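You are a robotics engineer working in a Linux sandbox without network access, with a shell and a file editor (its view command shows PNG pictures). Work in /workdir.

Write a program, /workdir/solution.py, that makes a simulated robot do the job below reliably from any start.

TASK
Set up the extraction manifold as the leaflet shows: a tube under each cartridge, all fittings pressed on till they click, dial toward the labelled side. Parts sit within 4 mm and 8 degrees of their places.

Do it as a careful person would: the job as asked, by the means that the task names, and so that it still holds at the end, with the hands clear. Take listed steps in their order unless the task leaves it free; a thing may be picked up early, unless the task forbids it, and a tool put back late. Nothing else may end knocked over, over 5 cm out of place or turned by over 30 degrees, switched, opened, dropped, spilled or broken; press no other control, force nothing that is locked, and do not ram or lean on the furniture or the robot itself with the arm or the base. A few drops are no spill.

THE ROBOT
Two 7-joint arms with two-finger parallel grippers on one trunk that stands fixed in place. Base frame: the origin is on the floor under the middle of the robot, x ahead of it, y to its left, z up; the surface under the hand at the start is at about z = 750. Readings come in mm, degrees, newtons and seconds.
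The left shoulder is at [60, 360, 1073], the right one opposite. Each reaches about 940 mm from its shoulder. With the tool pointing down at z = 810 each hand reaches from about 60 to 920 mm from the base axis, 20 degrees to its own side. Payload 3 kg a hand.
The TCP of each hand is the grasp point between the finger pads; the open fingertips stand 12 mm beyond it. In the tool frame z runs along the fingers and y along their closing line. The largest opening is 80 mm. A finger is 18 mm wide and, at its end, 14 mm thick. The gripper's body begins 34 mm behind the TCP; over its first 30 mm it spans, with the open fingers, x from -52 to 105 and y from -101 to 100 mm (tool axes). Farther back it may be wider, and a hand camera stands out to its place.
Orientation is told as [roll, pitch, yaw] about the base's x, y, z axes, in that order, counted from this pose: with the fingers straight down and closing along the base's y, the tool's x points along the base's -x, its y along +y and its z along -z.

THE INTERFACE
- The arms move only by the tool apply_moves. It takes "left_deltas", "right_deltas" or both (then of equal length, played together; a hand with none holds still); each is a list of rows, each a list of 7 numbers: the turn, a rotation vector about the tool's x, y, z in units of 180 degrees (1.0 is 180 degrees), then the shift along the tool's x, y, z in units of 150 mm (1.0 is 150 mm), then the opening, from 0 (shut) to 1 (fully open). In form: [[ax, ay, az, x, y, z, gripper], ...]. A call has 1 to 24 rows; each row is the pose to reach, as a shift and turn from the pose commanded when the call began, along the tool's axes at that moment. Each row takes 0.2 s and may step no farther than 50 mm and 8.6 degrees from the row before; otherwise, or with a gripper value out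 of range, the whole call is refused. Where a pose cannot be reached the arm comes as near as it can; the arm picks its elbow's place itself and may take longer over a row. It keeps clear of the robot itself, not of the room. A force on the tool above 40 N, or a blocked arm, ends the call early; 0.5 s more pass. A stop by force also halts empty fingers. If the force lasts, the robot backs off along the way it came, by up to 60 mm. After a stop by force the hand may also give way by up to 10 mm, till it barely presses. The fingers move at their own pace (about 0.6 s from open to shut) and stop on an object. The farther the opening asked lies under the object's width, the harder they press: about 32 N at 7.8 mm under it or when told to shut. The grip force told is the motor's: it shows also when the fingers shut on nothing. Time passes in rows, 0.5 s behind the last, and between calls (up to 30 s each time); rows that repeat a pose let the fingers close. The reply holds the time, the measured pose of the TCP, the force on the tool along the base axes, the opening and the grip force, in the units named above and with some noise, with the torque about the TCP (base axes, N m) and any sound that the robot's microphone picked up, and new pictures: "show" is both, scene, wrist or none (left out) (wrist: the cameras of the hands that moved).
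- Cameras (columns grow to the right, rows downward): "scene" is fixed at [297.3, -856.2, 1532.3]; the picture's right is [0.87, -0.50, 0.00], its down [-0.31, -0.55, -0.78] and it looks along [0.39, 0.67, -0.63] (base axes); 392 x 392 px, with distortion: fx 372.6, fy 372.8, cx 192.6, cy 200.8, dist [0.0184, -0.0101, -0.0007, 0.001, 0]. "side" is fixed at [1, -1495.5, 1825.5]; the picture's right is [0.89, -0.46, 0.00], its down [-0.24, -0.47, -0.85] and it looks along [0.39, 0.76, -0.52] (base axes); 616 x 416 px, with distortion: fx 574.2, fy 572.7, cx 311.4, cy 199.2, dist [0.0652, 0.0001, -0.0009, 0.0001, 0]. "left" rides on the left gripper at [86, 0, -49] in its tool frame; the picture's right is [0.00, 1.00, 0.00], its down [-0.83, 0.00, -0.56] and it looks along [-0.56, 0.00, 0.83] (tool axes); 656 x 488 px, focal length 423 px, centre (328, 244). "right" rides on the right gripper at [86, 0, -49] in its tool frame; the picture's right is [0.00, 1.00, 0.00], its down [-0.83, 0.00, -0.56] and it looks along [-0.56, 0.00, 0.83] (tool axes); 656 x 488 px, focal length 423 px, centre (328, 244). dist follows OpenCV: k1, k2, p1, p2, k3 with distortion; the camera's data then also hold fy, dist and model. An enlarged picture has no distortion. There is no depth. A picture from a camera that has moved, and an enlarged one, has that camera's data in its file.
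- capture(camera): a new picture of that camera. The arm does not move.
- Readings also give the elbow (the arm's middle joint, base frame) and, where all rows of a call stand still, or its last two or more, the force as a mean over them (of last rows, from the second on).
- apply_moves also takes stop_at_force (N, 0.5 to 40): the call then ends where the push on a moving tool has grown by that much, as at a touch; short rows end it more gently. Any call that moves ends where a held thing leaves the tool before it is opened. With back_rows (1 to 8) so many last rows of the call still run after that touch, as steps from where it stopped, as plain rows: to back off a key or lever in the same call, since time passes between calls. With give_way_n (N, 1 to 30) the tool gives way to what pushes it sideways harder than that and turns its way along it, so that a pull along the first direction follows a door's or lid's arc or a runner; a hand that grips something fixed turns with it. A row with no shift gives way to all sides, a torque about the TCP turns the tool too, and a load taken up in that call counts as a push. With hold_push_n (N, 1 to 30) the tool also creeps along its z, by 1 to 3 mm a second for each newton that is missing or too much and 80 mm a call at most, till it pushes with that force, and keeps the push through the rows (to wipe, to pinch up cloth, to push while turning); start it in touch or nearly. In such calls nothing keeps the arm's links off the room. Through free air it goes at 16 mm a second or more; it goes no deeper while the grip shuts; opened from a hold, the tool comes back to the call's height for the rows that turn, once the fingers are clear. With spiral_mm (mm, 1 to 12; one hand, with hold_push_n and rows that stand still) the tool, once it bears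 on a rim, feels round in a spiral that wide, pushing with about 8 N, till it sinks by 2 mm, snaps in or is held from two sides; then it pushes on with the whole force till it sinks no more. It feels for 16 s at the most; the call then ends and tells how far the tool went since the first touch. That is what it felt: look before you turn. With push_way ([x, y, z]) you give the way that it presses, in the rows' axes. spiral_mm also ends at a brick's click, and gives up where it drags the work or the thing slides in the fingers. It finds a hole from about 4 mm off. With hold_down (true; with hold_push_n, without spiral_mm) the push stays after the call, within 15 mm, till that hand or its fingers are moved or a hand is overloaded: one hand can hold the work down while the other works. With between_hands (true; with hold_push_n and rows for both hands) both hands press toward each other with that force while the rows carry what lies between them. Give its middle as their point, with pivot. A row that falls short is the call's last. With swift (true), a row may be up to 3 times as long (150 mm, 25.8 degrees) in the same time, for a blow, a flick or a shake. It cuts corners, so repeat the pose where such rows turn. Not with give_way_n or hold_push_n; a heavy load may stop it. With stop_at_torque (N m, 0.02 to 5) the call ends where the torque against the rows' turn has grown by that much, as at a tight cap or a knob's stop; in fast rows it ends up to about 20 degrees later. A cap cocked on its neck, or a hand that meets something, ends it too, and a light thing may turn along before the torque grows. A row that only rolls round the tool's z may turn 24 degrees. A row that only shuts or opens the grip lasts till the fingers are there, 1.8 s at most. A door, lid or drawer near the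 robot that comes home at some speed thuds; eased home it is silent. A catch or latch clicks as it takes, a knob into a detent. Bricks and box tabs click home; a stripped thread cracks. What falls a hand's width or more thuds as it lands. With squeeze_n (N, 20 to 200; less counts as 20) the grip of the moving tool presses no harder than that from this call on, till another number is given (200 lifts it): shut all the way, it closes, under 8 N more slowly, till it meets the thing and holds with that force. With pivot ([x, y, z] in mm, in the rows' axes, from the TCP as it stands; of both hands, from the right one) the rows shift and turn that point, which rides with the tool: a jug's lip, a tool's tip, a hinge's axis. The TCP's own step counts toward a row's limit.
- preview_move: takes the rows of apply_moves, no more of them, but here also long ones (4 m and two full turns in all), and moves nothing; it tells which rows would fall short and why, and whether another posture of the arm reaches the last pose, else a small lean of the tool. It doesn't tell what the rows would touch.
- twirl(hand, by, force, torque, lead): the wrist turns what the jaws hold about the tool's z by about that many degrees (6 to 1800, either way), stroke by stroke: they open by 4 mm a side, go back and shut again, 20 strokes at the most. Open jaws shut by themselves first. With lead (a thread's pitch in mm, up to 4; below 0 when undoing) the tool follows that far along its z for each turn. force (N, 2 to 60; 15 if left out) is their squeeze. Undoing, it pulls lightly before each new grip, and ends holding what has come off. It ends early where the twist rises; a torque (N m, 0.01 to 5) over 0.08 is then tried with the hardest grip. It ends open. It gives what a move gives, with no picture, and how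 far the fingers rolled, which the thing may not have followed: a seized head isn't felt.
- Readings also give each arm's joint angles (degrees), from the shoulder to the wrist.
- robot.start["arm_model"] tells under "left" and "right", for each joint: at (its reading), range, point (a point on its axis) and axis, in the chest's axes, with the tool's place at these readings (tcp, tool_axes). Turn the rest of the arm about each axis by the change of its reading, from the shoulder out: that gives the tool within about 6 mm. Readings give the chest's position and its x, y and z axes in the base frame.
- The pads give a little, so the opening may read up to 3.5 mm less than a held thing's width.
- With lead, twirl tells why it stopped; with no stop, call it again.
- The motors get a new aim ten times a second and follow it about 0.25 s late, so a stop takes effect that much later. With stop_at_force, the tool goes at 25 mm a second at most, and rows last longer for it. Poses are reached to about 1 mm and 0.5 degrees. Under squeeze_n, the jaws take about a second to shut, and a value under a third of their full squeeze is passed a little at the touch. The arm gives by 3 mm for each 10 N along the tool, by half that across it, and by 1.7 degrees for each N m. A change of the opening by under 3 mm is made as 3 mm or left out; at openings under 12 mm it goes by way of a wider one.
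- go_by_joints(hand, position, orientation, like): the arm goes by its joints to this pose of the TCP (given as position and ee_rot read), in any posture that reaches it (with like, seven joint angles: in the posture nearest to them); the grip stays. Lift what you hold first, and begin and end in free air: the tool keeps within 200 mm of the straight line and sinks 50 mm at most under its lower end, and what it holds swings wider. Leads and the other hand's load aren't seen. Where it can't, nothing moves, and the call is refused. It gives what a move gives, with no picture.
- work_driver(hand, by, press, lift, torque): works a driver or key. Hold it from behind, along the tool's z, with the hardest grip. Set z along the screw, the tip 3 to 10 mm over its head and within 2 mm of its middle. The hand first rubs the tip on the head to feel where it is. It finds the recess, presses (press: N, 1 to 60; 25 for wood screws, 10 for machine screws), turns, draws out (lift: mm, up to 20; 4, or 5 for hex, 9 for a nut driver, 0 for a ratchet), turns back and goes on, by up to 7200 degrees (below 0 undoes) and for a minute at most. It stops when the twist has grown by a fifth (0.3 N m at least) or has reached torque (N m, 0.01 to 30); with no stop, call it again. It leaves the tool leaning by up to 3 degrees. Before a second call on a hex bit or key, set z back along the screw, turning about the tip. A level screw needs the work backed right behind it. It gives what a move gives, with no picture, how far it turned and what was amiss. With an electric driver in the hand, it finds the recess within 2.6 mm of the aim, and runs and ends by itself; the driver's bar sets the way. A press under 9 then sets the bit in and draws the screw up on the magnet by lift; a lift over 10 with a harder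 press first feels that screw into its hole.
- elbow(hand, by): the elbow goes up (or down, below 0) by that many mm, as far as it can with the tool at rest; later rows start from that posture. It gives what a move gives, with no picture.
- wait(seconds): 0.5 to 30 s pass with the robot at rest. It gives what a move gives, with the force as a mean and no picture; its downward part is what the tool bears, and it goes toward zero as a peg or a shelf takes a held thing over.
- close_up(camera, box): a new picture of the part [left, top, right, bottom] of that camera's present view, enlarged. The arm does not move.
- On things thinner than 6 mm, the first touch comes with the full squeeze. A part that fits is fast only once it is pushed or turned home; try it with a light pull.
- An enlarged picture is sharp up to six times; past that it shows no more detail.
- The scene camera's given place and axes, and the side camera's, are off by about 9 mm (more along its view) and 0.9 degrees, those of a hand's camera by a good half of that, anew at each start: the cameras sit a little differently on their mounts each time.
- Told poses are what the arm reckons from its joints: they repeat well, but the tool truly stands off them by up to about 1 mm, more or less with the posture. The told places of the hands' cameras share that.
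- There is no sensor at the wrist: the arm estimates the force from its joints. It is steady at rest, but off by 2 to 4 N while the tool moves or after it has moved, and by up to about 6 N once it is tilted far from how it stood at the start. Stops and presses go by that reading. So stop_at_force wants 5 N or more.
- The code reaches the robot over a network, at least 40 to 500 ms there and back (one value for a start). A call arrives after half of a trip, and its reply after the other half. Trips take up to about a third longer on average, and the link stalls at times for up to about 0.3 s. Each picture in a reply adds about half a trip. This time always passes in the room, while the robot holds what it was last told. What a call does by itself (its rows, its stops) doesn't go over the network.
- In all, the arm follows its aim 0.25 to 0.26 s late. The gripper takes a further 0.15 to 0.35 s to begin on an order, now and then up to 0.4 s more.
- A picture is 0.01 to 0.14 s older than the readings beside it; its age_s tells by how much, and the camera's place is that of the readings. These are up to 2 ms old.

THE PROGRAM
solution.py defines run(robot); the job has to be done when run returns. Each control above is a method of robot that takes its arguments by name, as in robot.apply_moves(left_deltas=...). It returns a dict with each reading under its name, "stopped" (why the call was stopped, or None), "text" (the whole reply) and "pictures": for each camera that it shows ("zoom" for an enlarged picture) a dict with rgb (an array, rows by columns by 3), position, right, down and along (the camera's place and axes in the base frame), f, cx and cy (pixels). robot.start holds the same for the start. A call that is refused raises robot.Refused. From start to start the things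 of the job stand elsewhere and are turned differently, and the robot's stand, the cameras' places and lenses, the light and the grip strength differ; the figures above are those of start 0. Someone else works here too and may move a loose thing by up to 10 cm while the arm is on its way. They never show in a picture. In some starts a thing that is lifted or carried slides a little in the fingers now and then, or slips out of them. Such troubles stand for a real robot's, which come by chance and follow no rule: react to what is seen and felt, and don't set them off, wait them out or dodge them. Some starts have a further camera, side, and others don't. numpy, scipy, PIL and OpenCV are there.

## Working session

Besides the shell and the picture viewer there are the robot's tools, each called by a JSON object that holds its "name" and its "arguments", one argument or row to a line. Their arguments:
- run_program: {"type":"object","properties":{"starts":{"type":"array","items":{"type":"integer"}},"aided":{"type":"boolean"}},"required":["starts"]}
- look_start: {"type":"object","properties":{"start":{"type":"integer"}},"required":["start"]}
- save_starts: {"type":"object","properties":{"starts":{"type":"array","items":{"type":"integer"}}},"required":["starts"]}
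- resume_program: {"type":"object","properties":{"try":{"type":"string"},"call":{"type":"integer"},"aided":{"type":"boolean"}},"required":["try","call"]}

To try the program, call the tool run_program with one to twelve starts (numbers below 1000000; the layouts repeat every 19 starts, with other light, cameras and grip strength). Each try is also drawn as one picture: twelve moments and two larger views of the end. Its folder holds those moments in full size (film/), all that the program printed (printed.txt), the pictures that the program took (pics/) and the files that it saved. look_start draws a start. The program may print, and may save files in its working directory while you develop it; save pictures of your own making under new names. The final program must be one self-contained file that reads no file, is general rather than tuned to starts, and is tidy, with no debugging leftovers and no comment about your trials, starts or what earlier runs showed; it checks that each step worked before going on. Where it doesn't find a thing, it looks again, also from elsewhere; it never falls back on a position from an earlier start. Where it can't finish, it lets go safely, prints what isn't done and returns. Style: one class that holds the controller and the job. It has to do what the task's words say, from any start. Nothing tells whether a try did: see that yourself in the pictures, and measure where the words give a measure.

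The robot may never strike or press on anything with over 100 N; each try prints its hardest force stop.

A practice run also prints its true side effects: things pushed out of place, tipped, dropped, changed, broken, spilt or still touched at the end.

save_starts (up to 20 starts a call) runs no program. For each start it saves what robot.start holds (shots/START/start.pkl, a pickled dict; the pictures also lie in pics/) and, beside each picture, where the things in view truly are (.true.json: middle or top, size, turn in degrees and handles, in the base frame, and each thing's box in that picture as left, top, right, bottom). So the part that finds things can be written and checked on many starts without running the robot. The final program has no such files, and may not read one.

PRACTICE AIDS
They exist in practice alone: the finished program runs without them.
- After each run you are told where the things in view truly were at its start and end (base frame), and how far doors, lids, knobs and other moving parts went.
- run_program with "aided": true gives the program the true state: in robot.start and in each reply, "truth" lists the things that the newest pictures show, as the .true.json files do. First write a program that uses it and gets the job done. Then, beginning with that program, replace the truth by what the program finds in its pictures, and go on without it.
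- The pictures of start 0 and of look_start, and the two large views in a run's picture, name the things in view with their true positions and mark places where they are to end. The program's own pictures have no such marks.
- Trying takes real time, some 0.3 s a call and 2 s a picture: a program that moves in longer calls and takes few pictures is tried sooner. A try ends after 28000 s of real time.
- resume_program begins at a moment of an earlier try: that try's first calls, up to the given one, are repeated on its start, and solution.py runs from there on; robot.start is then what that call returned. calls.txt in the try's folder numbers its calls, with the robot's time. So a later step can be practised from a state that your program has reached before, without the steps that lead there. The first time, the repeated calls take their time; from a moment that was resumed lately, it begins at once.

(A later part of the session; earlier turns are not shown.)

```bash
cd /workdir && cat src/d_class.py
```

```text
# ---------------------------------------------------------------- the job

# Where the cameras look from and at, left hand and right hand together.
OVERVIEWS = ((((380, 150, 1170), (600, 150)), ((380, -420, 1170), (620, -420))),
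             (((520, 400, 1110), (590, 130)), ((520, -190, 1110), (600, -450))),
             (((560, 110, 1130), (600, 110)), ((560, -310, 1130), (600, -310))),
             (((520, -60, 1110), (590, 160)), ((500, -600, 1110), (590, -330))),
             (((400, 90, 1000), (540, 90)), ((390, -280, 1000), (560, -280))))
PARKING = {'left': frame(250, 660, 1100) @ DOWN, 'right': frame(250, -680, 1100) @ DOWN}

MOST_MOVES, MOST_SETBACKS = 40, 7  # for one step
SWING_ROOM = 140  # how far over the tallest thing the TCP stays in a long swing by the joints
OLD = False
EDGE = -140  # where the bench ends in front of the rack
REACH = 738  # how far from its shoulder a hand can hold the gauge, clear of the cartridges

NEEDED = {'tube': 5, 'cartridge': 5, 'stopcock': 5, 'plug': 1, 'gauge': 1}
STANDING = {'rack': [frame(z=BENCH, yaw=yaw) for yaw in range(-30, 31, 3)],
            'tank': [frame(z=BENCH, yaw=yaw) for yaw in range(-45, 46, 3)],
            'lid': [frame(z=BENCH + 4, yaw=yaw) for yaw in range(0, 360, 6)],
            'carrier': [frame(z=BENCH + 4, yaw=yaw) for yaw in range(-90, 90, 10)]}
LYING = {'stopcock': [frame(z=6, pitch=90) @ frame(yaw=spin) for spin in (102, -102)],
         'cartridge': [frame(z=7.25, pitch=87.55)], 'plug': [frame(z=6, pitch=90)], 'tube': [frame(z=8, pitch=90)],
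         'gauge': [frame(z=9, pitch=90) @ frame(yaw=spin) for spin in (0, 180)]}

# How far a fit may shift a thing (x, y, z) and turn it (about x, y, z), and the shares of its edges that it must meet.
UPRIGHT = np.array([20, 20, 0.2, 0.05, 0.05, 10])
SEATED = np.array([2, 2, 1.5, 1, 1, 20])
LOOSE = np.array([10, 10, 1, 3, 3, 20])
FLAT = np.array([10, 10, 0.2, 1.5, 1.5, 20])
IN_JAWS = np.array([0.4, 0.3, 1.5, 0.5, 2, 3])
SLID = np.array([5, 0.3, 5, 0.5, 15, 10])
NEAR_MOUTH = np.array([2, 2, 0.5, 0.05, 0.05, 0.3])
OFF_MOUTH = np.array([4, 4, 2, 0.05, 0.05, 0.3])
LABEL_BELOW = np.array([2, 0.1, 0.1, 0.05, 0.05, 0.3])
IN_ROW = np.array([0.05, 2, 3, 0.3, 0.05, 0.05])
ASKEW = np.array([10, 10, 6, 8, 8, 15])
FAINT, SEEN, CLEAR, SURE, FIRM = 0.2, 0.3, 0.42, 0.48, 0.62

# The leaflet's steps: what goes on or into what, its seat there, and how far under the mouth that seat lies.
# A number stands for the thing that was placed in that step.
STEPS = [('carrier', 'tank', frame(z=8), 114),
         *(('tube', 'carrier', frame(y=y, z=4), 59) for y in PLACES[:5]),
         ('lid', 'tank', frame(z=113), 9),
         *(('stopcock', 'lid', frame(y=y, z=20), 8) for y in PLACES[:5]),
         ('plug', 'lid', frame(y=PLACES[5], z=20), 8),
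         *(('cartridge', step, frame(z=29), 8) for step in range(7, 12)),
         ('gauge', 'lid', frame(37, z=21), 10)]
FITTINGS = ('stopcock', 'plug', 'cartridge', 'gauge')
RACK_DEPTH = {'stopcock': 8, 'plug': 8, 'cartridge': 29.5, 'tube': 40, 'gauge': 10}


def kind_of(name):
    return name.rstrip(' 0123456789')


class ManifoldJob:
    """Drives the robot, keeps track of where things are, and builds up the manifold."""

    def __init__(self, robot):
        self.robot, self.state = robot, robot.start
        self.arms = {hand: self.read_arm(robot.start['arm_model'][hand]) for hand in HANDS}
        self.opening = dict.fromkeys(HANDS, 80.0)
        self.mount = dict.fromkeys(HANDS, frame())
        self.white = {}
        self.things = {}  # name: (what holds it, its pose there)
        self.placed = {}  # step: name
        self.working = 'right'
        self.surveys = 0
        self.spent = []  # tool poses that are better not tried again
        self.doubted = []  # poses at which a close look showed nothing
        self.attempt = self.taken_at = self.in_trouble = self.clicked = None

    # ---- what is where

    def read_arm(self, model):
        chest, tool = frame(*self.state['chest position']), frame(*model['tcp'])
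        chest[:3, :3], tool[:3, :3] = (Rotation.from_matrix(np.transpose(axes)).as_matrix()
                                       for axes in (self.state['chest axes'], model['tool_axes']))
        low, high = np.transpose(model['range']) + [[4], [-4]]
        low[3] = 45  # an elbow any straighter gains no reach
        point = np.array(model['point'])
        shoulder, other_shoulder = carry(chest, [point[0], point[0] * (1, -1, 1)])[:, :2]
        return SimpleNamespace(chest=chest, tool=tool, point=point, axis=unit(np.array(model['axis'])), at=np.array(model['at']),
                               low=low, high=high, shoulder=shoulder, other_shoulder=other_shoulder)

    def joints(self, hand):
        return np.array(self.state[hand + '_joint angles'], float)

    def pose(self, name):
        if name is None:
            return frame()
        if name in HANDS:
            return frame(*self.state[name + '_position'], *self.state[name + '_ee_rot'][::-1]) @ DOWN
        holder, pose = self.things[name]
        return self.pose(holder) @ pose

    def note(self, name, pose, holder=None):
        self.things[name] = holder, inv(self.pose(holder)) @ pose

    def base(self, name):
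        """The lowest thing of the stack that a thing is part of."""
        holder = self.things[name][0]
        return self.base(holder) if holder in self.things else name

    def shift(self, name, pose):
        """Notes that a thing has moved, and its whole stack with it."""
        base = self.base(name)
        self.note(base, pose @ inv(self.pose(name)) @ self.pose(base))

    def next_step(self):
        """The number of the first step that isn't done, and that step with its host's name."""
        number = min(set(range(len(STEPS))) - set(self.placed))
        kind, host, seat, depth = STEPS[number]
        return number, (kind, self.placed.get(host, host), seat, depth)

    def held_by(self, holder):
        return [name for name, (other, _) in self.things.items() if other == holder]

    def shapes(self, without=()):
        return [solid for name in self.things if name not in without
                for solid in moved(self.pose(name), SHAPES[kind_of(name)])]

    def obstacles(self, without=()):
        keep_out = moved(self.pose('rack') if 'rack' in self.things else frame(500, z=BENCH), KEEP_OUT)
        return stack(self.shapes([*without, *self.held_by(self.working)]) + keep_out)

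    # ---- moving

    def after(self, reply):
        """Takes in the reply to a move; tells why it stopped, if it did."""
        self.state = reply
        if 'left the tool' in (reply['stopped'] or ''):
            raise RuntimeError('a thing has slipped out of the jaws')
        return reply['stopped']

    def play(self, paths, **options):
        """Takes each hand through its tool poses; tells why it stopped, if it did."""
        starts = {hand: self.pose(hand) for hand in paths}
        length = max(map(len, paths.values()))
        for first in range(0, length, 24):
            rows = {}
            for hand, path in paths.items():
                part = [path[min(k, len(path) - 1)] for k in range(first, min(first + 24, length))]
                steps = [untwist(inv(starts[hand]) @ pose) for pose in part]
                rows[hand + '_deltas'] = [np.r_[step[3:] / 180, step[:3] / 150, self.opening[hand] / 80].tolist()
                                          for step in steps]
                starts[hand] = part[-1]
            if self.after(self.robot.apply_moves(**rows, **options)):
                break
        return self.state['stopped']

    def move(self, hand, goal, pace=30, **options):
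        return self.play({hand: glide([self.pose(hand), goal], pace, 6)}, **options)

    def set_jaws(self, hand, opening):
        self.opening[hand] = opening
        self.play({hand: [self.pose(hand)]})
        return self.state[hand + '_opening']

    def swing(self, hand, posture, halvings=3):
        """Goes to a posture by the joints, in shorter legs where that is refused; tells why it stopped, if it did."""
        goal = chain(self.arms[hand], posture[None])[2][0]
        yaw, pitch, roll = Rotation.from_matrix((goal @ DOWN)[:3, :3]).as_euler('ZYX', degrees=True)
        try:
            return self.after(self.robot.go_by_joints(hand=hand, position=goal[:3, 3].tolist(),
                                                      orientation=[roll, pitch, yaw], like=posture.tolist()))
        except self.robot.Refused as refusal:
            halfway = (self.joints(hand) + posture) / 2
            return self.swing(hand, halfway, halvings - 1) or self.swing(hand, posture, halvings - 1) if halvings else str(refusal)

    def body(self, hand):
        """Balls that cover the hand and what it holds, in the tool frame."""
        loads = [cover(moved(self.things[name][1], SHAPES[kind_of(name)]), 12) for name in self.held_by(hand)]
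        return loads + hand_balls(round(max(self.opening[hand], self.state[hand + '_opening'])))

    def column(self, hand, tool, posture, heights):
        """The tool pose taken up to each height, drawn toward the shoulder as far as the reach asks, and its postures."""
        arm, pulls = self.arms[hand], (0, 15, 30, 50, 80, 120, -40, -80)
        inward = unit(arm.shoulder - tool[:2, 3])
        tools = np.array([frame(*inward * np.clip(pull, -rise, rise), rise) @ tool
                          for rise in np.maximum(0, heights - tool[2, 3]) for pull in pulls])
        joints, reached = nearest_postures(arm, tools, [posture] * len(tools))
        reached = reached.reshape(len(heights), len(pulls))
        chosen = np.maximum.accumulate((reached.argmax(1) + len(pulls) * np.arange(len(heights))) * reached.any(1))
        return tools[chosen], joints[chosen]

    def way(self, hand, start, goal, posture, lowest, margin):
        """Tool poses up from the start, across, and down to the goal, as low as is clear; the postures at the corners across."""
        def clear(corners):
            places, axes, tools = chain(arm, filled_in(arm, corners))
            return all(room_at(*each, body, solids, margin) >= margin for each in zip(tools, places, axes))

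        arm, body, solids = self.arms[hand], self.body(hand), self.obstacles()
        heights = np.arange(min(start[2, 3], goal[2, 3]), 1230, 15)
        ups, firsts = self.column(hand, start, self.joints(hand), heights)
        downs, lasts = self.column(hand, goal, posture, heights)
        for k in np.flatnonzero(heights >= lowest):
            corners = straight_legs(arm, firsts[k], lasts[k]) if self.held_by(hand) else np.array([firsts[k], lasts[k]])
            if clear(corners):
                break
        if self.held_by(hand) and not OLD:
            self.keep_from_edge(arm, corners, firsts[:k + 1], lasts[:k + 1], clear)
        across = chain(arm, filled_in(arm, corners))[2]
        up, down = ([end, *tools[tools[:, 2, 3] < top[2, 3] + 3][:k + 1]] for end, tools, top in ((start, ups, across[0]), (goal, downs, across[-1])))
        return up, [up[-1], *across[1:-1], down[-1]], down[::-1], corners

    def keep_from_edge(self, arm, corners, firsts, lasts, clear):
        """Moves the corners of a load's way down and in, so that the load would not bounce off the bench if it fell."""
        def risk(postures):
            x, _, z = carry(inv(self.pose('rack')), chain(arm, postures)[2][:, :3, 3]).T
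            return np.where(x < 10, z / np.maximum(x - EDGE, 20), np.inf)

        shifts = np.array([frame(x, 0, z) for x in range(0, 100, 30) for z in range(-150, 31, 15)])
        for k in [*range(1, len(corners) - 1), 0, len(corners) - 1] * 2:
            if 0 < k < len(corners) - 1:
                tools = shifts @ chain(arm, corners[k:k + 1])[2]
                options, reached = nearest_postures(arm, tools, [corners[k]] * len(tools))
                options = options[reached]
            else:
                options = lasts if k else firsts
            risks = risk(np.vstack([options, corners[k]]))
            for option in np.argsort(risks)[:(risks < risks[-1] - 0.05).sum() * np.isfinite(risks[-1])]:
                if clear(np.vstack([corners[:k][-1:], options[option], corners[k + 1:k + 2]])):
                    corners[k] = options[option]
                    break

    def travel(self, hand, goal, lift=0):
        """Goes straight up by `lift`, then over everything to the goal; by the joints where the forearm has to twist.

        A load is carried low, straight and gently. An empty hand goes by its joints in one long swing, high up.
        """
        (posture,), _ = postures(self.arms[hand], goal[None])
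        tops = [pose[2, 3] + np.abs(pose[2, :3]) @ half for *_, pose, half in self.shapes()]
        pace, high = (0.6, 0) if self.held_by(hand) else (1, min(max(tops, default=np.inf) + SWING_ROOM, 1200))
        for by_joints in (False, True):
            now = self.pose(hand)
            up, across, down, corners = self.way(hand, raised(now, lift), goal, posture, by_joints * high, 24 if by_joints else 18)
            rise = (glide([now, up[0]], 30, 6) if lift else []) + glide(up, 60 * pace, 12)
            if by_joints:
                stop = self.play({hand: rise}, swift=True)
                for corner in corners[1:]:
                    stop = stop or self.swing(hand, corner)
                stop = stop or self.play({hand: glide([self.pose(hand), *down[1:]], 60 * pace, 12)}, swift=True)
            elif np.all(np.ptp(corners[:, [2, 4]], axis=0) < (25, 35)):
                rows = rise + [up[-1]] + glide(across, 80 * pace ** 1.5, 16 * pace) + [down[0]] + glide(down, 45, 12)
                stop, lift = self.play({hand: rows}, swift=True), 0
            else:
                continue
            if stop:
                raise RuntimeError(f'the {hand} arm was stopped on its way: {stop}')
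            if np.all(np.less(gap(self.pose(hand), goal), (8, 3))):
                return
        raise RuntimeError(f'the {hand} arm does not get there')

    def park(self, hand):
        if gap(self.pose(hand), PARKING[hand])[0] > 20:
            self.travel(hand, PARKING[hand])

    # ---- seeing

    def look(self, hand, points=None):
        """A picture from the hand's camera; with points, enlarged to the part that holds them."""
        if points is None:
            picture = self.robot.capture(camera=hand)['pictures'][hand]
        else:
            whole = SimpleNamespace(pose=self.pose(hand) @ CAMERA @ self.mount[hand], focal=422.9, centre=SIZE / 2)
            pixels = np.clip(project(whole, points), 0, SIZE)
            half = SIZE / 2 * np.clip(((np.ptp(pixels, axis=0) + 44) / SIZE).max(), 1 / 6, 1)
            middle = np.clip((pixels.min(0) + pixels.max(0)) / 2, half, SIZE - half)
            picture = self.robot.close_up(camera=hand, box=np.r_[middle - half, middle + half].tolist())['pictures']['zoom']
        told = frame(*picture['position'])
        told[:3, :3] = Rotation.from_matrix(np.c_[picture['right'], picture['down'], picture['along']]).as_matrix()
        rgb = np.ascontiguousarray(picture['rgb'])
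        white = self.white.setdefault(hand, np.median(rgb.reshape(-1, 3), 0) + 1)
        return SimpleNamespace(rgb=rgb, image=balanced(rgb, white), told=told, pose=told @ self.mount[hand],
                               focal=picture['f'], centre=np.array([picture['cx'], picture['cy']]) - 0.5,
                               hand=moved(self.pose(hand), hand_shape(self.state[hand + '_opening'])))

    def overview(self):
        """Both hands go round the bench, by another way each time; gives each one's views."""
        views, aside = {hand: [] for hand in HANDS}, (0, (0, 50, 20), (-30, -50, 20))[self.surveys % 3]
        for stations in OVERVIEWS[:-1] if self.placed else OVERVIEWS:
            self.play({hand: glide([self.pose(hand), looking(np.add(eye, aside), (*target, BENCH))], 90, 20)
                       for hand, (eye, target) in zip(HANDS, stations)}, swift=True)
            for hand in HANDS:
                views[hand].append(self.look(hand))
        return views
```

```bash
cd /workdir && cat src/f_plan.py
```

```text
    # ---- planning

    def feasible(self, hand, tools, costs, openings, solids, lift, ways=0):
        """Yields those tool poses that the open hand can come to, go their way from and rise from, the likeliest first.

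        Each comes as its index, its cost, and that cost with the want of room round the hand added.
        """
        arm, openings, ways = self.arms[hand], np.broadcast_to(openings, len(tools)), np.broadcast_to(ways, (len(tools), 3))
        joints, reached = postures(arm, tools)
        failures = sum(norm((tools - spent)[:, :3] * [40, 40, 40, 1], axis=(1, 2)) < 15 for spent in self.spent)
        reached, costs = reached & (failures < 2), costs + 1.5 * failures
        for nearby in (tools @ frame(z=-60), raised(tools, lift + 15)):
            if reached.any():
                reached[reached] = nearest_postures(arm, nearby[reached], joints[reached])[1]
        costs, (places, axes, _) = np.where(reached, costs + strain(arm, joints), np.inf), chain(arm, joints)
        for k in np.argsort(costs)[:np.isfinite(costs).sum()]:
            room, back = 9, -tools[k, :3, 2]
            for shift in (0 * back, 20 * back, 60 * back, (0, 0, 15), (0, 0, lift + 15), ways[k])[:5 + ways[k].any()]:
                if room >= 2.5:
                    room = room_at(frame(*shift) @ tools[k], places[k] + shift, axes[k], hand_balls(openings[k]), solids, room)
            if room >= 2.5:
                yield k, costs[k], costs[k] + ((9 - room) / 6.5) ** 2

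    def grips(self, hand, name, start, to_stand, lift):
        """The grips by which the hand can take a thing at `start`, or the one that it has, with their costs."""
        kind, (holder, held), usable = kind_of(name), self.things[name], {}
        if holder in HANDS:  # to be stood up, its tip must be in the camera's sight
            fit_for_it = holder == hand and not (to_stand and held[0, 2] > 0.5)
            return [(grip(inv(held), self.state[hand + '_opening'] + 1, 0), 0)] if fit_for_it else []
        ways = standing_grips(kind) if upright(start) else lying_grips(kind, start, to_stand)
        solids, body = self.obstacles([name]), cover(SHAPES[kind], 6, -1)
        found = self.feasible(hand, np.array([start @ way.take for way in ways]), np.array([way.cost for way in ways]),
                              [way.opening for way in ways], solids, lift)
        for k, _, cost in sorted(found, key=lambda each: each[2]):
            swing = untwist(ways[k].take @ inv(ways[k].held))  # as the jaws shut
            if norm(swing) < 1 or all(room_around(start @ twist(swing * share), body, solids, 2) > 1.5 for share in (0.5, 1)):
                alike = ways[k].held[2] if kind in ROUND else ways[k].held  # a round thing can be turned as need be
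                usable.setdefault((alike.round(2) + 0).tobytes(), (ways[k], cost + 0.2 * (hand != self.working)))
        return list(usable.values())

    def transfer(self, name, start, host, seats, depth, costs=0, act=None, ways=0):
        """The best hand and grip that take a thing from `start` to one of the seats on the host, if any do."""
        solids, best = self.obstacles([name]), None
        goals, costs = self.pose(host) @ np.array(seats), np.broadcast_to(costs, len(seats))
        ways = np.broadcast_to(ways, (len(seats), 3))
        lift = RACK_DEPTH.get(kind_of(name), 10) if self.things[name][0] == 'rack' else 10
        play = PLAY + 8 * ((kind_of(name), host) == ('cartridge', 'rack') and depth > 0)  # it leans, and its flange might catch
        for hand in HANDS:
            usable = self.grips(hand, name, start, upright(goals[0]), lift)
            pairs = list(itertools.product(usable[:1000 // len(goals) + 3], range(len(goals))))
            if not pairs:
                continue
            found = self.feasible(hand, np.array([goals[goal] @ way.held for (way, _), goal in pairs]),
                                  np.array([cost + costs[goal] for (_, cost), goal in pairs]),
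                                  [round(way.width) + play for (way, _), _ in pairs], solids, depth,
                                  [ways[goal] for _, goal in pairs])
            for tried, (k, least, cost) in enumerate(found):
                if best and least + tried / 100 >= best.cost:
                    break
                (way, _), goal = pairs[k]
                eye = (raised(goals[goal] @ way.held, depth + 4) @ CAMERA)[:3, 3]
                watched = carry(goals[goal], [(0, 0, depth + height) for height in (4, 14, 24)])
                cost += 2 * np.mean(cast(solids, eye, watched)[1] < norm(watched - eye, axis=1) - 8)
                if not best or cost < best.cost:
                    best = SimpleNamespace(name=name, hand=hand, grip=way, host=host, seat=seats[goal],
                                           depth=depth, lift=lift, cost=cost, act=act or self.put, way=ways[goal])
        return best

    def to_seat(self, name, start, step):
        """The move that does a step of the leaflet."""
        kind, host, seat, depth = step
        spins = range(0, 360, 15 if kind in ROUND else 360)
        if upright(start) and kind_of(name) == kind:
            return self.transfer(name, start, host, [seat @ frame(yaw=spin) for spin in spins], depth)

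    def free_holes(self, kind, step=15):
        taken = [self.things[other][1][:2, 3] for other in self.held_by('rack')]
        return np.array([seat @ frame(yaw=spin) for seat in RACK_SEATS.get(kind, ()) for spin in range(0, 360, step)
                         if all(norm(seat[:2, 3] - place) > 12 for place in taken)]).reshape(-1, 4, 4)

    def to_rack(self, name, start, _):
        """The move that stands a thing in a free hole of the rack, as near to the tank as may be."""
        holder, now = self.things[name]
        seats = self.free_holes(kind_of(name))
        seats = seats[seats[:, 1, 3] < (now[1, 3] - 20 if holder == 'rack' else np.inf)]
        if len(seats):
            return self.transfer(name, start, 'rack', seats, RACK_DEPTH[kind_of(name)], seats[:, 1, 3] / 100)

    def cost_among(self, things, name, start, step):
        """What a step would cost if these were the things."""
        known, self.things = self.things, things
        move, self.things = self.to_seat(name, start, step), known
        return move.cost if move else np.inf

    def turned(self, name, start, step, things=None):
        """The move that turns a thing in its hole, all or part of the way, so that it can be taken as the step needs it."""
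        kind, rack = kind_of(name), self.pose('rack')
        if self.things[name][0] != 'rack' or kind in ROUND:
            return None
        hole = min(RACK_SEATS[kind], key=lambda seat: gap(rack @ seat, start)[0])
        seats = [hole @ frame(yaw=spin) for spin in range(0, 360, 30)]
        costs = [self.cost_among(things or self.things, name, rack @ seat, step) for seat in seats]
        holds = [{(hand, way.held.tobytes()) for hand in HANDS for way, _ in self.grips(hand, name, rack @ seat, True, 10)}
                 for seat in seats]
        for _ in range(2):
            costs = [min([cost] + [later + 10 for later, theirs in zip(costs, holds) if mine & theirs])
                     for cost, mine in zip(costs, holds)]
        move = self.transfer(name, start, 'rack', seats, RACK_DEPTH[kind], costs)
        return move if move and gap(rack @ move.seat, start)[1] > 10 else None

    def to_bench(self, name, start, _):
        """The move that lays a lying thing down elsewhere, where it can be taken for standing up."""
        kind, solids, rack = kind_of(name), self.obstacles([name]), self.pose('rack')
        if self.things[name][0] in HANDS:
            start = self.taken_at @ self.things[name][1]
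        if upright(start) or kind not in LYING:
            return None
        flat = min((frame(yaw=heading(start[:3, 2])) @ stance for stance in LYING[kind]), key=lambda pose: gap(pose, start)[1])
        if kind != 'gauge':
            flat = flat @ frame(yaw=heading((inv(flat) @ start)[:3, 0]))
        flat[:2, 3] -= (flat @ SHAPES[kind][0][2])[:2, 3]
        body, way = cover(SHAPES[kind], 10, -1), lying_grips(kind, raised(flat, BENCH), True)[0]
        spots = (frame(-80, y, 0, yaw) @ flat for y in range(-270, 300, 45) for yaw in range(0, 360, 30))
        seats = np.array([seat for seat in spots if room_around(rack @ seat, body, solids, 25) >= 25]).reshape(-1, 4, 4)
        holes, costs = self.free_holes(kind), np.full(len(seats), np.inf)
        for hand in HANDS if len(seats) and len(holes) else ():
            standing = self.feasible(hand, rack @ holes @ way.held, holes[:, 1, 3] / 200, way.opening, solids, 10)
            for _, _, later in itertools.islice(standing, 1):
                for k, _, cost in self.feasible(hand, rack @ seats @ way.take, np.abs(seats[:, 1, 3]) / 500, way.opening, solids, 10):
                    costs[k] = min(costs[k], cost + later)
        if np.isfinite(costs).any():
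            return self.transfer(name, start, 'rack', seats[np.isfinite(costs)], 0, costs[np.isfinite(costs)])

    def swept(self, name, start, _):
        """The move that pushes a lying thing toward the open, with a tube or a cartridge for a stick."""
        def cramped(point):
            room = room_around(frame(*point[:2], BENCH + 6), np.array([[0, 0, 0, -1e-6]]), solids, 60)
            return 60 - room + max(0, carry(inv(rack), point)[0] + 60)

        sticks = [other for other in self.held_by(self.working) or self.held_by('rack') if kind_of(other) in STICKS]
        if upright(start) or not sticks or self.things[name][0]:
            return None
        solids, rack, pushes = self.obstacles([name]), self.pose('rack'), []
        shaft = np.array([[0, 0, height, 8.0] for height in range(12, 80, 6)])
        now = cramped(carry(start, (0, 0, GRIP[kind_of(name)][3] / 2)))
        for begin, way, outcome in strokes(kind_of(name), start):
            room = min(room_around(frame(*way * share) @ begin, shaft, solids, 6) for share in np.linspace(0, 1, 7))
            if room >= 2 and cramped(outcome) < now - 4:
                pushes.append((cramped(outcome) / 8 - room / 4, begin, way))
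        pushes = [(cost, inv(rack) @ begin @ frame(yaw=spin), way)
                  for cost, begin, way in sorted(pushes, key=lambda push: push[0])[:8] for spin in range(0, 360, 30)]
        for stick in sorted(sticks, key=lambda other: (STICKS.index(kind_of(other)), -self.pose(other)[1, 3])) if pushes else ():
            costs, seats, ways = zip(*pushes)
            move = self.transfer(stick, self.pose(stick), 'rack', seats, 0, costs, functools.partial(self.sweep, name), ways)
            if move:
                return move

    def near_tank(self):
        """Where the tank is to stand: as it does, or just so much nearer that the gauge's socket is within reach."""
        socket = carry(self.pose('tank'), (37, 0, 0))[:2]
        inward = min((arm.shoulder - socket for arm in self.arms.values()), key=norm)
        return frame(*unit(inward) * max(0, norm(inward) - REACH)) @ self.pose('tank')

    def choose(self, names, step):
        """The best move for one of these things: the step itself, a stop on the way, or clearing a neighbour away."""
        lying = [name for name in self.held_by(None) if not upright(self.pose(name))]
        nearby = [name for name in lying if name not in names
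                  and any(gap(self.pose(name), self.pose(other))[0] < 200 for other in names if other in lying)]
        for these, how in ((names, self.to_seat), (names, self.to_rack), (names, self.turned), (names, self.to_bench),
                           (names, self.swept), (nearby, self.to_rack), (nearby, self.to_bench)):
            for name in these:
                move = how(name, self.pose(name), step)
                if move:
                    return move

    def make_room(self, step):
        """Before the tank is built on: the move that clears away what lies beside it, or that draws it nearer."""
        place = self.near_tank()
        walls = stack(moved(place, SHAPES['tank']))
        move = self.choose([name for name in self.held_by(None) if not upright(self.pose(name))
                            and room_around(self.pose(name), cover(SHAPES[kind_of(name)], 10, -1), walls, 65) < 65], step)
        if not move and gap(place, self.pose('tank'))[0] > 5:
            return self.transfer('tank', self.pose('tank'), 'rack', [inv(self.pose('rack')) @ place], 0, act=self.draw)
        return move

    def gauge_turned(self):
        """Before the lid is in the way: the move that turns the gauge, if it couldn't be taken beside the whole manifold."""
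        for name in (name for name in self.held_by('rack') if kind_of(name) == 'gauge'):
            later = {other: self.things[other] for other in ('rack', 'tank', name)}
            for number, (kind, host, seat, _) in enumerate(STEPS[:-1]):
                later[f'{kind} {number}' if kind in NEEDED else kind] = host if host in STANDING else f'stopcock {host}', seat
            if self.cost_among(later, name, self.pose(name), STEPS[-1]) > 3:
                return self.turned(name, self.pose(name), STEPS[-1], later)

    def plan(self, step):
        """The next move toward a step. What the hand holds comes first, and one stick is kept while it may be needed."""
        kind, held = step[0], self.held_by(self.working)
        if 'rack' not in self.things or 'tank' not in self.things:
            raise RuntimeError('the rack and the tank are not both to be seen')
        wanted = sorted((name for name in self.held_by(None) + self.held_by('rack') if kind_of(name) == kind),
                        key=lambda name: gap(self.pose(name), self.pose('tank'))[0])
        lying = [name for name in wanted if not upright(self.pose(name))]
        move = self.make_room(step) if kind == 'carrier' else self.gauge_turned() if kind == 'lid' else None
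        if lying and kind in STICKS and len(wanted) - len(lying) + len(held) < 2:
            move = self.choose(lying, step)
        move = move or self.choose(held if kind in map(kind_of, held) else wanted, step)
        if held and not (move and move.name in held):
            move = self.choose(held, step)
        if not move:
            raise RuntimeError(f'no {kind} can be reached' if wanted or held else f'no {kind} is to be seen')
        return move
```

```bash
cd /workdir && cat src/g_work.py
```

```text
    # ---- handling

    def close_look(self, hand, name, more=()):
        return self.look(hand, np.vstack([skin(moved(self.pose(name), SHAPES[kind_of(name)]), 50), *more]))

    def check_tank(self, hand):
        """Only the label and the barb tell where the glass is, and they show best from the front."""
        self.travel(hand, self.pose('tank') @ looking((-190, 70, 190), (-47, 45, 20), 0))
        if not self.refit('tank', [self.close_look(hand, 'tank')], UPRIGHT):
            raise RuntimeError('the tank is not where it was')

    def check_at_rest(self, hand, name):
        """Looks closely where a thing stands or lies."""
        kind, pose = kind_of(name), self.pose(name)
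        if upright(pose):
            seen = self.refit(name, [self.close_look(hand, name)], SEATED if kind in NEEDED else UPRIGHT)
        else:
            poses = twins(kind, pose)
            view = self.close_look(hand, name, [carry(each, [(0, 0, 0), (0, 0, GRIP[kind][3])]) for each in poses])
            for shifts in ([(0, 0)], [(8, 0), (-8, 0), (0, 8), (0, -8)]):  # it may have rolled
                found, score = best_fit(kind, [frame(*shift) @ each for shift in shifts for each in poses], [view],
                                        self.shapes([name]), FLAT, (6, 4, 2, 1.2, 1.2))
                seen = score >= CLEAR
                if seen:
                    self.note(name, found)
                    break
        if not seen:
            self.doubted.append(pose)
            self.forget(name)
            raise RuntimeError(f'the {kind} is not where it should be')

    def check_in_jaws(self, hand, name, view):
        """Looks how a thing sits in the jaws; it may have slid or turned between the pads."""
        kind, tool, others = kind_of(name), self.pose(hand), self.shapes([name])
        pose, score = best_fit(kind, spun(kind, self.pose(name)), [view], others, IN_JAWS, (4, 2, 1.2, 1.2), tool)
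        if score < FIRM:
            slid = [tool @ frame(x, 0, z, pitch=pitch) @ self.things[name][1]
                    for x in (0, -6, 6) for z in (3, -3, 9) for pitch in (0, -15, 15, -30, 30, -45, 45)]
            other, _ = best_fit(kind, slid, [view], others, SLID, (5, 3, 2), tool)
            other, better = best_fit(kind, spun(kind, other), [view], others, SLID, (4, 2, 1.2, 1.2), tool)
            if better > score + 0.1:
                pose, score = other, better
        if score < SEEN:
            raise RuntimeError(f'the {kind} is not seen in the jaws')
        self.note(name, pose, hand)

    def take(self, move):
        """Takes hold of the thing; tells False, with nothing touched, if it lies otherwise than was thought."""
        name, hand, way = move.name, move.hand, move.grip
        if hand != self.working:
            self.park(self.working)
        self.working, self.opening[hand] = hand, way.opening
        if 'tank' in (name, move.host):
            self.check_tank(hand)
        planned = self.pose(name) @ way.take
        self.attempt = planned
        self.travel(hand, planned @ frame(z=-60))
        if name != 'tank':
            self.check_at_rest(hand, name)
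        tool = self.pose(name) @ way.take
        if np.any(np.greater(gap(tool, planned), (4, 8))):
            return False
        tool = frame(*tool[:2, 3], planned[2, 3], untwist(tool @ inv(planned))[5]) @ frame(*-planned[:3, 3]) @ planned
        if (self.move(hand, tool @ frame(z=-25), 20) or self.move(hand, tool, 8, stop_at_force=10)
                or (inv(tool) @ self.pose(hand))[2, 3] < -3):
            self.move(hand, tool @ frame(z=-60))
            raise RuntimeError(f'the hand met something on its way to the {kind_of(name)}')
        off = untwist(inv(self.pose(hand)) @ self.pose(name) @ way.take)
        if not -4 < self.set_jaws(hand, 0) - way.width < 2.5:
            self.set_jaws(hand, way.opening)
            self.move(hand, tool @ frame(z=-60))
            raise RuntimeError(f'the {kind_of(name)} was missed')
        self.things[name], self.taken_at = (hand, twist(off * [1, 0, 1, 0, 1, 0]) @ inv(way.held)), tool
        return True

    def holding(self, move, seat, height):
        """The tool pose that holds the thing so high over its seat."""
        return raised(seat, height) @ inv(self.things[move.name][1])

    def aim(self, move):
        """Brings the thing just over the mouth, looking from two heights; gives its seat, or None if the thing has slid."""
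        name, hand, host = move.name, move.hand, move.host
        seat, views = self.pose(host) @ move.seat, []
        mouth = frame(*raised(seat, move.depth)[:3, 3])
        self.attempt = self.holding(move, seat, 0)
        if not upright(seat):
            self.travel(hand, self.holding(move, seat, 18), move.lift)
            return seat
        for height in (45 if move.depth and host == 'rack' else 18, 4) if move.depth else (18,):
            if views:
                self.move(hand, self.holding(move, seat, move.depth + height), 15)
            else:
                self.travel(hand, self.holding(move, seat, move.depth + height), move.lift)
            views.append(self.close_look(hand, name, [carry(mouth, list(itertools.product((-15, 15), (-35, 35), [0])))]))
            self.check_in_jaws(hand, name, views[-1])
            if np.any(np.greater(gap(inv(self.things[name][1]), move.grip.held), (4, 5))):
                return None
            views[-1].hand += moved(self.pose(name), SHAPES[kind_of(name)])
            if move.depth and host != 'carrier':
                slack, least = (LABEL_BELOW, FAINT) if host == 'tank' else (NEAR_MOUTH, SEEN)
                others = self.shapes([name, host])
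                pose, score = fit(kind_of(host), self.pose(host), views, others, slack, axes=mouth)
                if score < least and host == 'rack':
                    pose, score = fit(host, self.pose(host), views, others, OFF_MOUTH, (8, 6, 4, 2, 1.2, 1.2), mouth)
                if score >= least:
                    seat = pose @ move.seat
                elif 0 < score < (FAINT / 2 if host in ('tank', 'rack') else SEEN):
                    raise RuntimeError(f'the {kind_of(host)} is not where it was')
        if move.depth and host != 'rack':
            self.shift(host, frame(*(seat - self.pose(host) @ move.seat)[:2, 3]) @ self.pose(host))
        return seat

    def ease(self, hand):
        """Takes back the push that the arm, like a spring, still holds."""
        if self.state[hand + '_ft_force'][2] > 4:
            self.move(hand, raised(self.pose(hand), 0.3 * self.state[hand + '_ft_force'][2]))

    def insert(self, move, seat):
        """Lowers the thing into its seat; wherever it bears on a rim, it feels round for the way in. Tells if it is home."""
        def height():
            return self.pose(move.name)[2, 3] - seat[2, 3]

        def lower(to, **options):
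            self.move(hand, raised(self.pose(hand), to - height()), 8, **options)

        hand = move.hand
        if not move.depth:
            self.move(hand, self.holding(move, seat, 0.7), 8, stop_at_force=8)
            return True
        aim, spirals = move.depth - 4, 0
        self.move(hand, self.holding(move, seat, aim), 5)
        for _ in range(5):
            if height() > aim + 2:
                if spirals == 2:
                    break
                self.ease(hand)
                self.play({hand: [self.pose(hand)] * 4}, hold_push_n=8, spiral_mm=4, push_way=(-self.pose(hand)[2, :3]).tolist())
                self.ease(hand)
                spirals += 1
            if height() > 10:
                lower(3, stop_at_force=12)
            aim = max(height() - 5, -1)
            lower(aim)
            if height() < 4:
                return True
        return False

    def press(self, move, seat):
        """Pushes a fitting straight home, harder at each go unless it bears on the rim. Tells if it has clicked."""
        for force in (24, 33, 38):
            self.play({move.hand: [self.holding(move, seat, height) for height in np.linspace(move.depth + 2, -18, 24)]},
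                      stop_at_force=force)
            if any(sound in self.state.get('heard', '') for sound in ('snap', 'click')):
                self.clicked = self.next_step()[0]
                return True
            if self.pose(move.name)[2, 3] > seat[2, 3] + move.depth - 1.5:
                break
            self.move(move.hand, self.holding(move, seat, move.depth + 2), 8)
        return False

    def let_go(self, hand, name):
        """Opens the jaws, the wider the more room there is, and rises."""
        self.ease(hand)
        tool, solids = self.pose(hand), self.obstacles([name])
        least, *wider = (min(80, round(self.state[hand + '_opening']) + PLAY + more) for more in (1, 5, 9, 13))
        roomy = [opening for opening in wider if all(room_around(raised(tool, height), balls, solids, 3) >= 3
                                                     for height in (0, 15, 30) for balls in hand_balls(opening)[:2])]
        self.set_jaws(hand, max([least, *roomy]))
        self.move(hand, raised(self.pose(hand), 45), 20)

    def put(self, move):
        """Brings the held thing to its seat and lets go; tells False, still holding it, if it has slid in the jaws."""
        name, hand, seat = move.name, move.hand, self.aim(move)
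        if seat is None:
            return False
        if not (self.press if move.host != 'rack' and kind_of(name) in FITTINGS else self.insert)(move, seat):
            self.move(hand, self.holding(move, seat, move.depth + 15))
            raise RuntimeError(f'the {kind_of(name)} does not go in')
        self.things[name] = move.host, move.seat
        self.let_go(hand, name)
        self.check_at_rest(hand, name)
        if move.host == 'tank':  # what sits in the glass shows better where that is
            found, self.things[name] = self.pose(name), (move.host, move.seat)
            self.shift(name, found)
        return True

    def sweep(self, name, move):
        """Pushes a lying thing along the bench with the held stick, and looks where it has got to."""
        hand, seat = move.hand, self.aim(move)
        if seat is None:
            return
        begin, there = self.holding(move, seat, 0), self.pose(name)[:3, 3] + move.way / 2
        self.spent.append(begin)
        if not self.move(hand, begin, 8, stop_at_force=6):
            self.move(hand, frame(*move.way) @ begin, 8, stop_at_force=6)
            self.move(hand, frame(*unit(move.way) * -4) @ self.pose(hand))
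        self.move(hand, raised(self.pose(hand), 45), 20)
        self.forget(name)
        self.travel(hand, looking(there + (-90, 75, 270), there + (0, 75, 0)))
        self.find(kind_of(name), self.lying(kind_of(name), [self.look(hand)]))
        if name not in self.things:
            raise RuntimeError(f'the {kind_of(name)} is out of sight')

    def draw(self, move):
        """Slides the tank along the bench, its front wall lifted a little."""
        hand, start = move.hand, self.pose(move.hand)
        goal = frame(*(self.pose('rack') @ move.seat - self.pose('tank'))[:2, 3]) @ start
        self.play({hand: [raised(start, 3), *glide([raised(start, 3), raised(goal, 3)], 4, 6), goal]})
        self.note('tank', frame(*(self.pose(hand) - start)[:2, 3]) @ inv(self.pose(hand) @ inv(start)) @ self.pose('tank'))
        self.let_go(hand, 'tank')

    # ---- the whole job

    def survey(self):
        self.opening = dict.fromkeys(HANDS, 80)
        views = self.overview()
        for hand in () if self.surveys else HANDS:
            self.mount[hand] = camera_mount(views[hand])
        self.surveys += 1
        self.find_all([view for pair in zip(*views.values()) for view in pair])
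        self.park('left' if self.working == 'right' else 'right')

    def set_down(self, hand, name):
        """Sets a thing down by feel, however it sits in the jaws: a big one where it was taken, a small one in the open."""
        tool, solids = self.taken_at, self.obstacles()
        if kind_of(name) in NEEDED:
            places = list(itertools.product((-45, -65, -85), range(-260, 300, 20)))
            spots = np.array([self.pose('rack') @ frame(x, y, 14) @ DOWN for x, y in places])
            costs = [-room_around(spot, np.array([[0, 0, -20, -1e-6]]), solids, 70) / 10 - x / 40 for spot, (x, _) in zip(spots, places)]
            tool = spots[next(self.feasible(hand, spots, np.array(costs), 30, solids, 100), [np.argmin(costs)])[0]]
        self.travel(hand, raised(tool, 110), 15)
        self.move(hand, tool, 8, stop_at_force=6)
        self.forget(name)
        self.let_go(hand, name)

    def free_hand(self):
        """Puts away what the hand holds, in the rack if that can be done."""
        hand = self.working
        for name in self.held_by(hand):
            if self.set_jaws(hand, 0) < 5:
                self.forget(name)
                continue
            move, self.in_trouble = None if self.in_trouble == name else self.to_rack(name, self.pose(name), None), name
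            if not (move and self.put(move)):
                self.set_down(hand, name)
        self.in_trouble = None
        if self.surveys:
            self.travel(hand, PARKING[hand], 30)

    def do_step(self):
        """Makes moves until the next step is done."""
        number, step = self.next_step()
        for _ in range(MOST_MOVES):
            move = self.plan(step)
            if (self.held_by(move.hand) or self.take(move)) and move.act(move) and move.host != 'rack':
                self.placed[number] = move.name
                return
        raise RuntimeError(f'no way was found to bring a {step[0]} to its place')

    def push_down(self, top):
        """Presses on a thing's top with the shut fingertips."""
        tools = np.array([top @ frame(z=27, yaw=spin) @ DOWN for spin in range(0, 360, 90)])
        for hand in sorted(HANDS, key=lambda hand: hand != self.working):
            for k, _, _ in self.feasible(hand, tools, np.zeros(len(tools)), 0, self.obstacles(), 10):
                if hand != self.working:
                    self.park(self.working)
                self.working, self.opening[hand] = hand, 0
                self.travel(hand, tools[k])
                self.move(hand, raised(tools[k], -32), 2, stop_at_force=24)
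                self.move(hand, raised(tools[k], 20))
                return

    def inspect(self):
        """Looks the finished row of cartridges over, and presses home any that stands proud of the others."""
        names = [name for _, name in sorted(self.placed.items()) if kind_of(name) == 'cartridge']
        seats = [self.pose('lid') @ frame(y=y, z=49) for y in PLACES[:5]]
        self.travel(self.working, self.pose('lid') @ looking((-160, 14, 215), (0, 14, 85), 0))
        view = self.look(self.working, np.vstack([carry(seat, [(0, 0, 0), (0, 0, 80)]) for seat in seats]))
        fits = [fit('cartridge', seat, [view], self.shapes([name]), IN_ROW, axes=seat) for name, seat in zip(names, seats)]
        level = np.median([pose[2, 3] for pose, _ in fits])
        for name, (pose, score) in zip(names, fits):
            if score < FAINT / 2:
                self.forget(name)
                raise RuntimeError('a cartridge has come off')
            if pose[2, 3] > level + 1.1:
                self.push_down(pose @ frame(z=GRIP['cartridge'][3]))

    def build(self):
        """Goes through the steps. After a setback it frees the hand and looks the bench over again."""
        setbacks = collections.Counter()
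        while len(self.placed) < len(STEPS):
            try:
                self.free_hand()
                self.survey()
                while len(self.placed) < len(STEPS):
                    self.do_step()
                self.inspect()
            except (RuntimeError, self.robot.Refused) as trouble:
                self.report(trouble)
                self.spent += [] if self.attempt is None else [self.attempt]
                self.attempt = None
                setbacks[len(self.placed)] += 1
                if setbacks[len(self.placed)] > MOST_SETBACKS:
                    return

    def report(self, trouble):
        print(f'Setback: {trouble}.')

    def finish(self):
        """Leaves the hands empty and clear, and tells what isn't done."""
        for _ in range(3):
            try:
                self.free_hand()
                break
            except (RuntimeError, self.robot.Refused) as trouble:
                self.report(trouble)
        left = collections.Counter(kind for step, (kind, *_) in enumerate(STEPS) if step not in self.placed)
        print('Not in place: ' + ', '.join(f'{number} x {kind}' for kind, number in left.items()) if left else 'The manifold is set up.')


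def run(robot):
    job = ManifoldJob(robot)
    job.build()
    job.finish()
```

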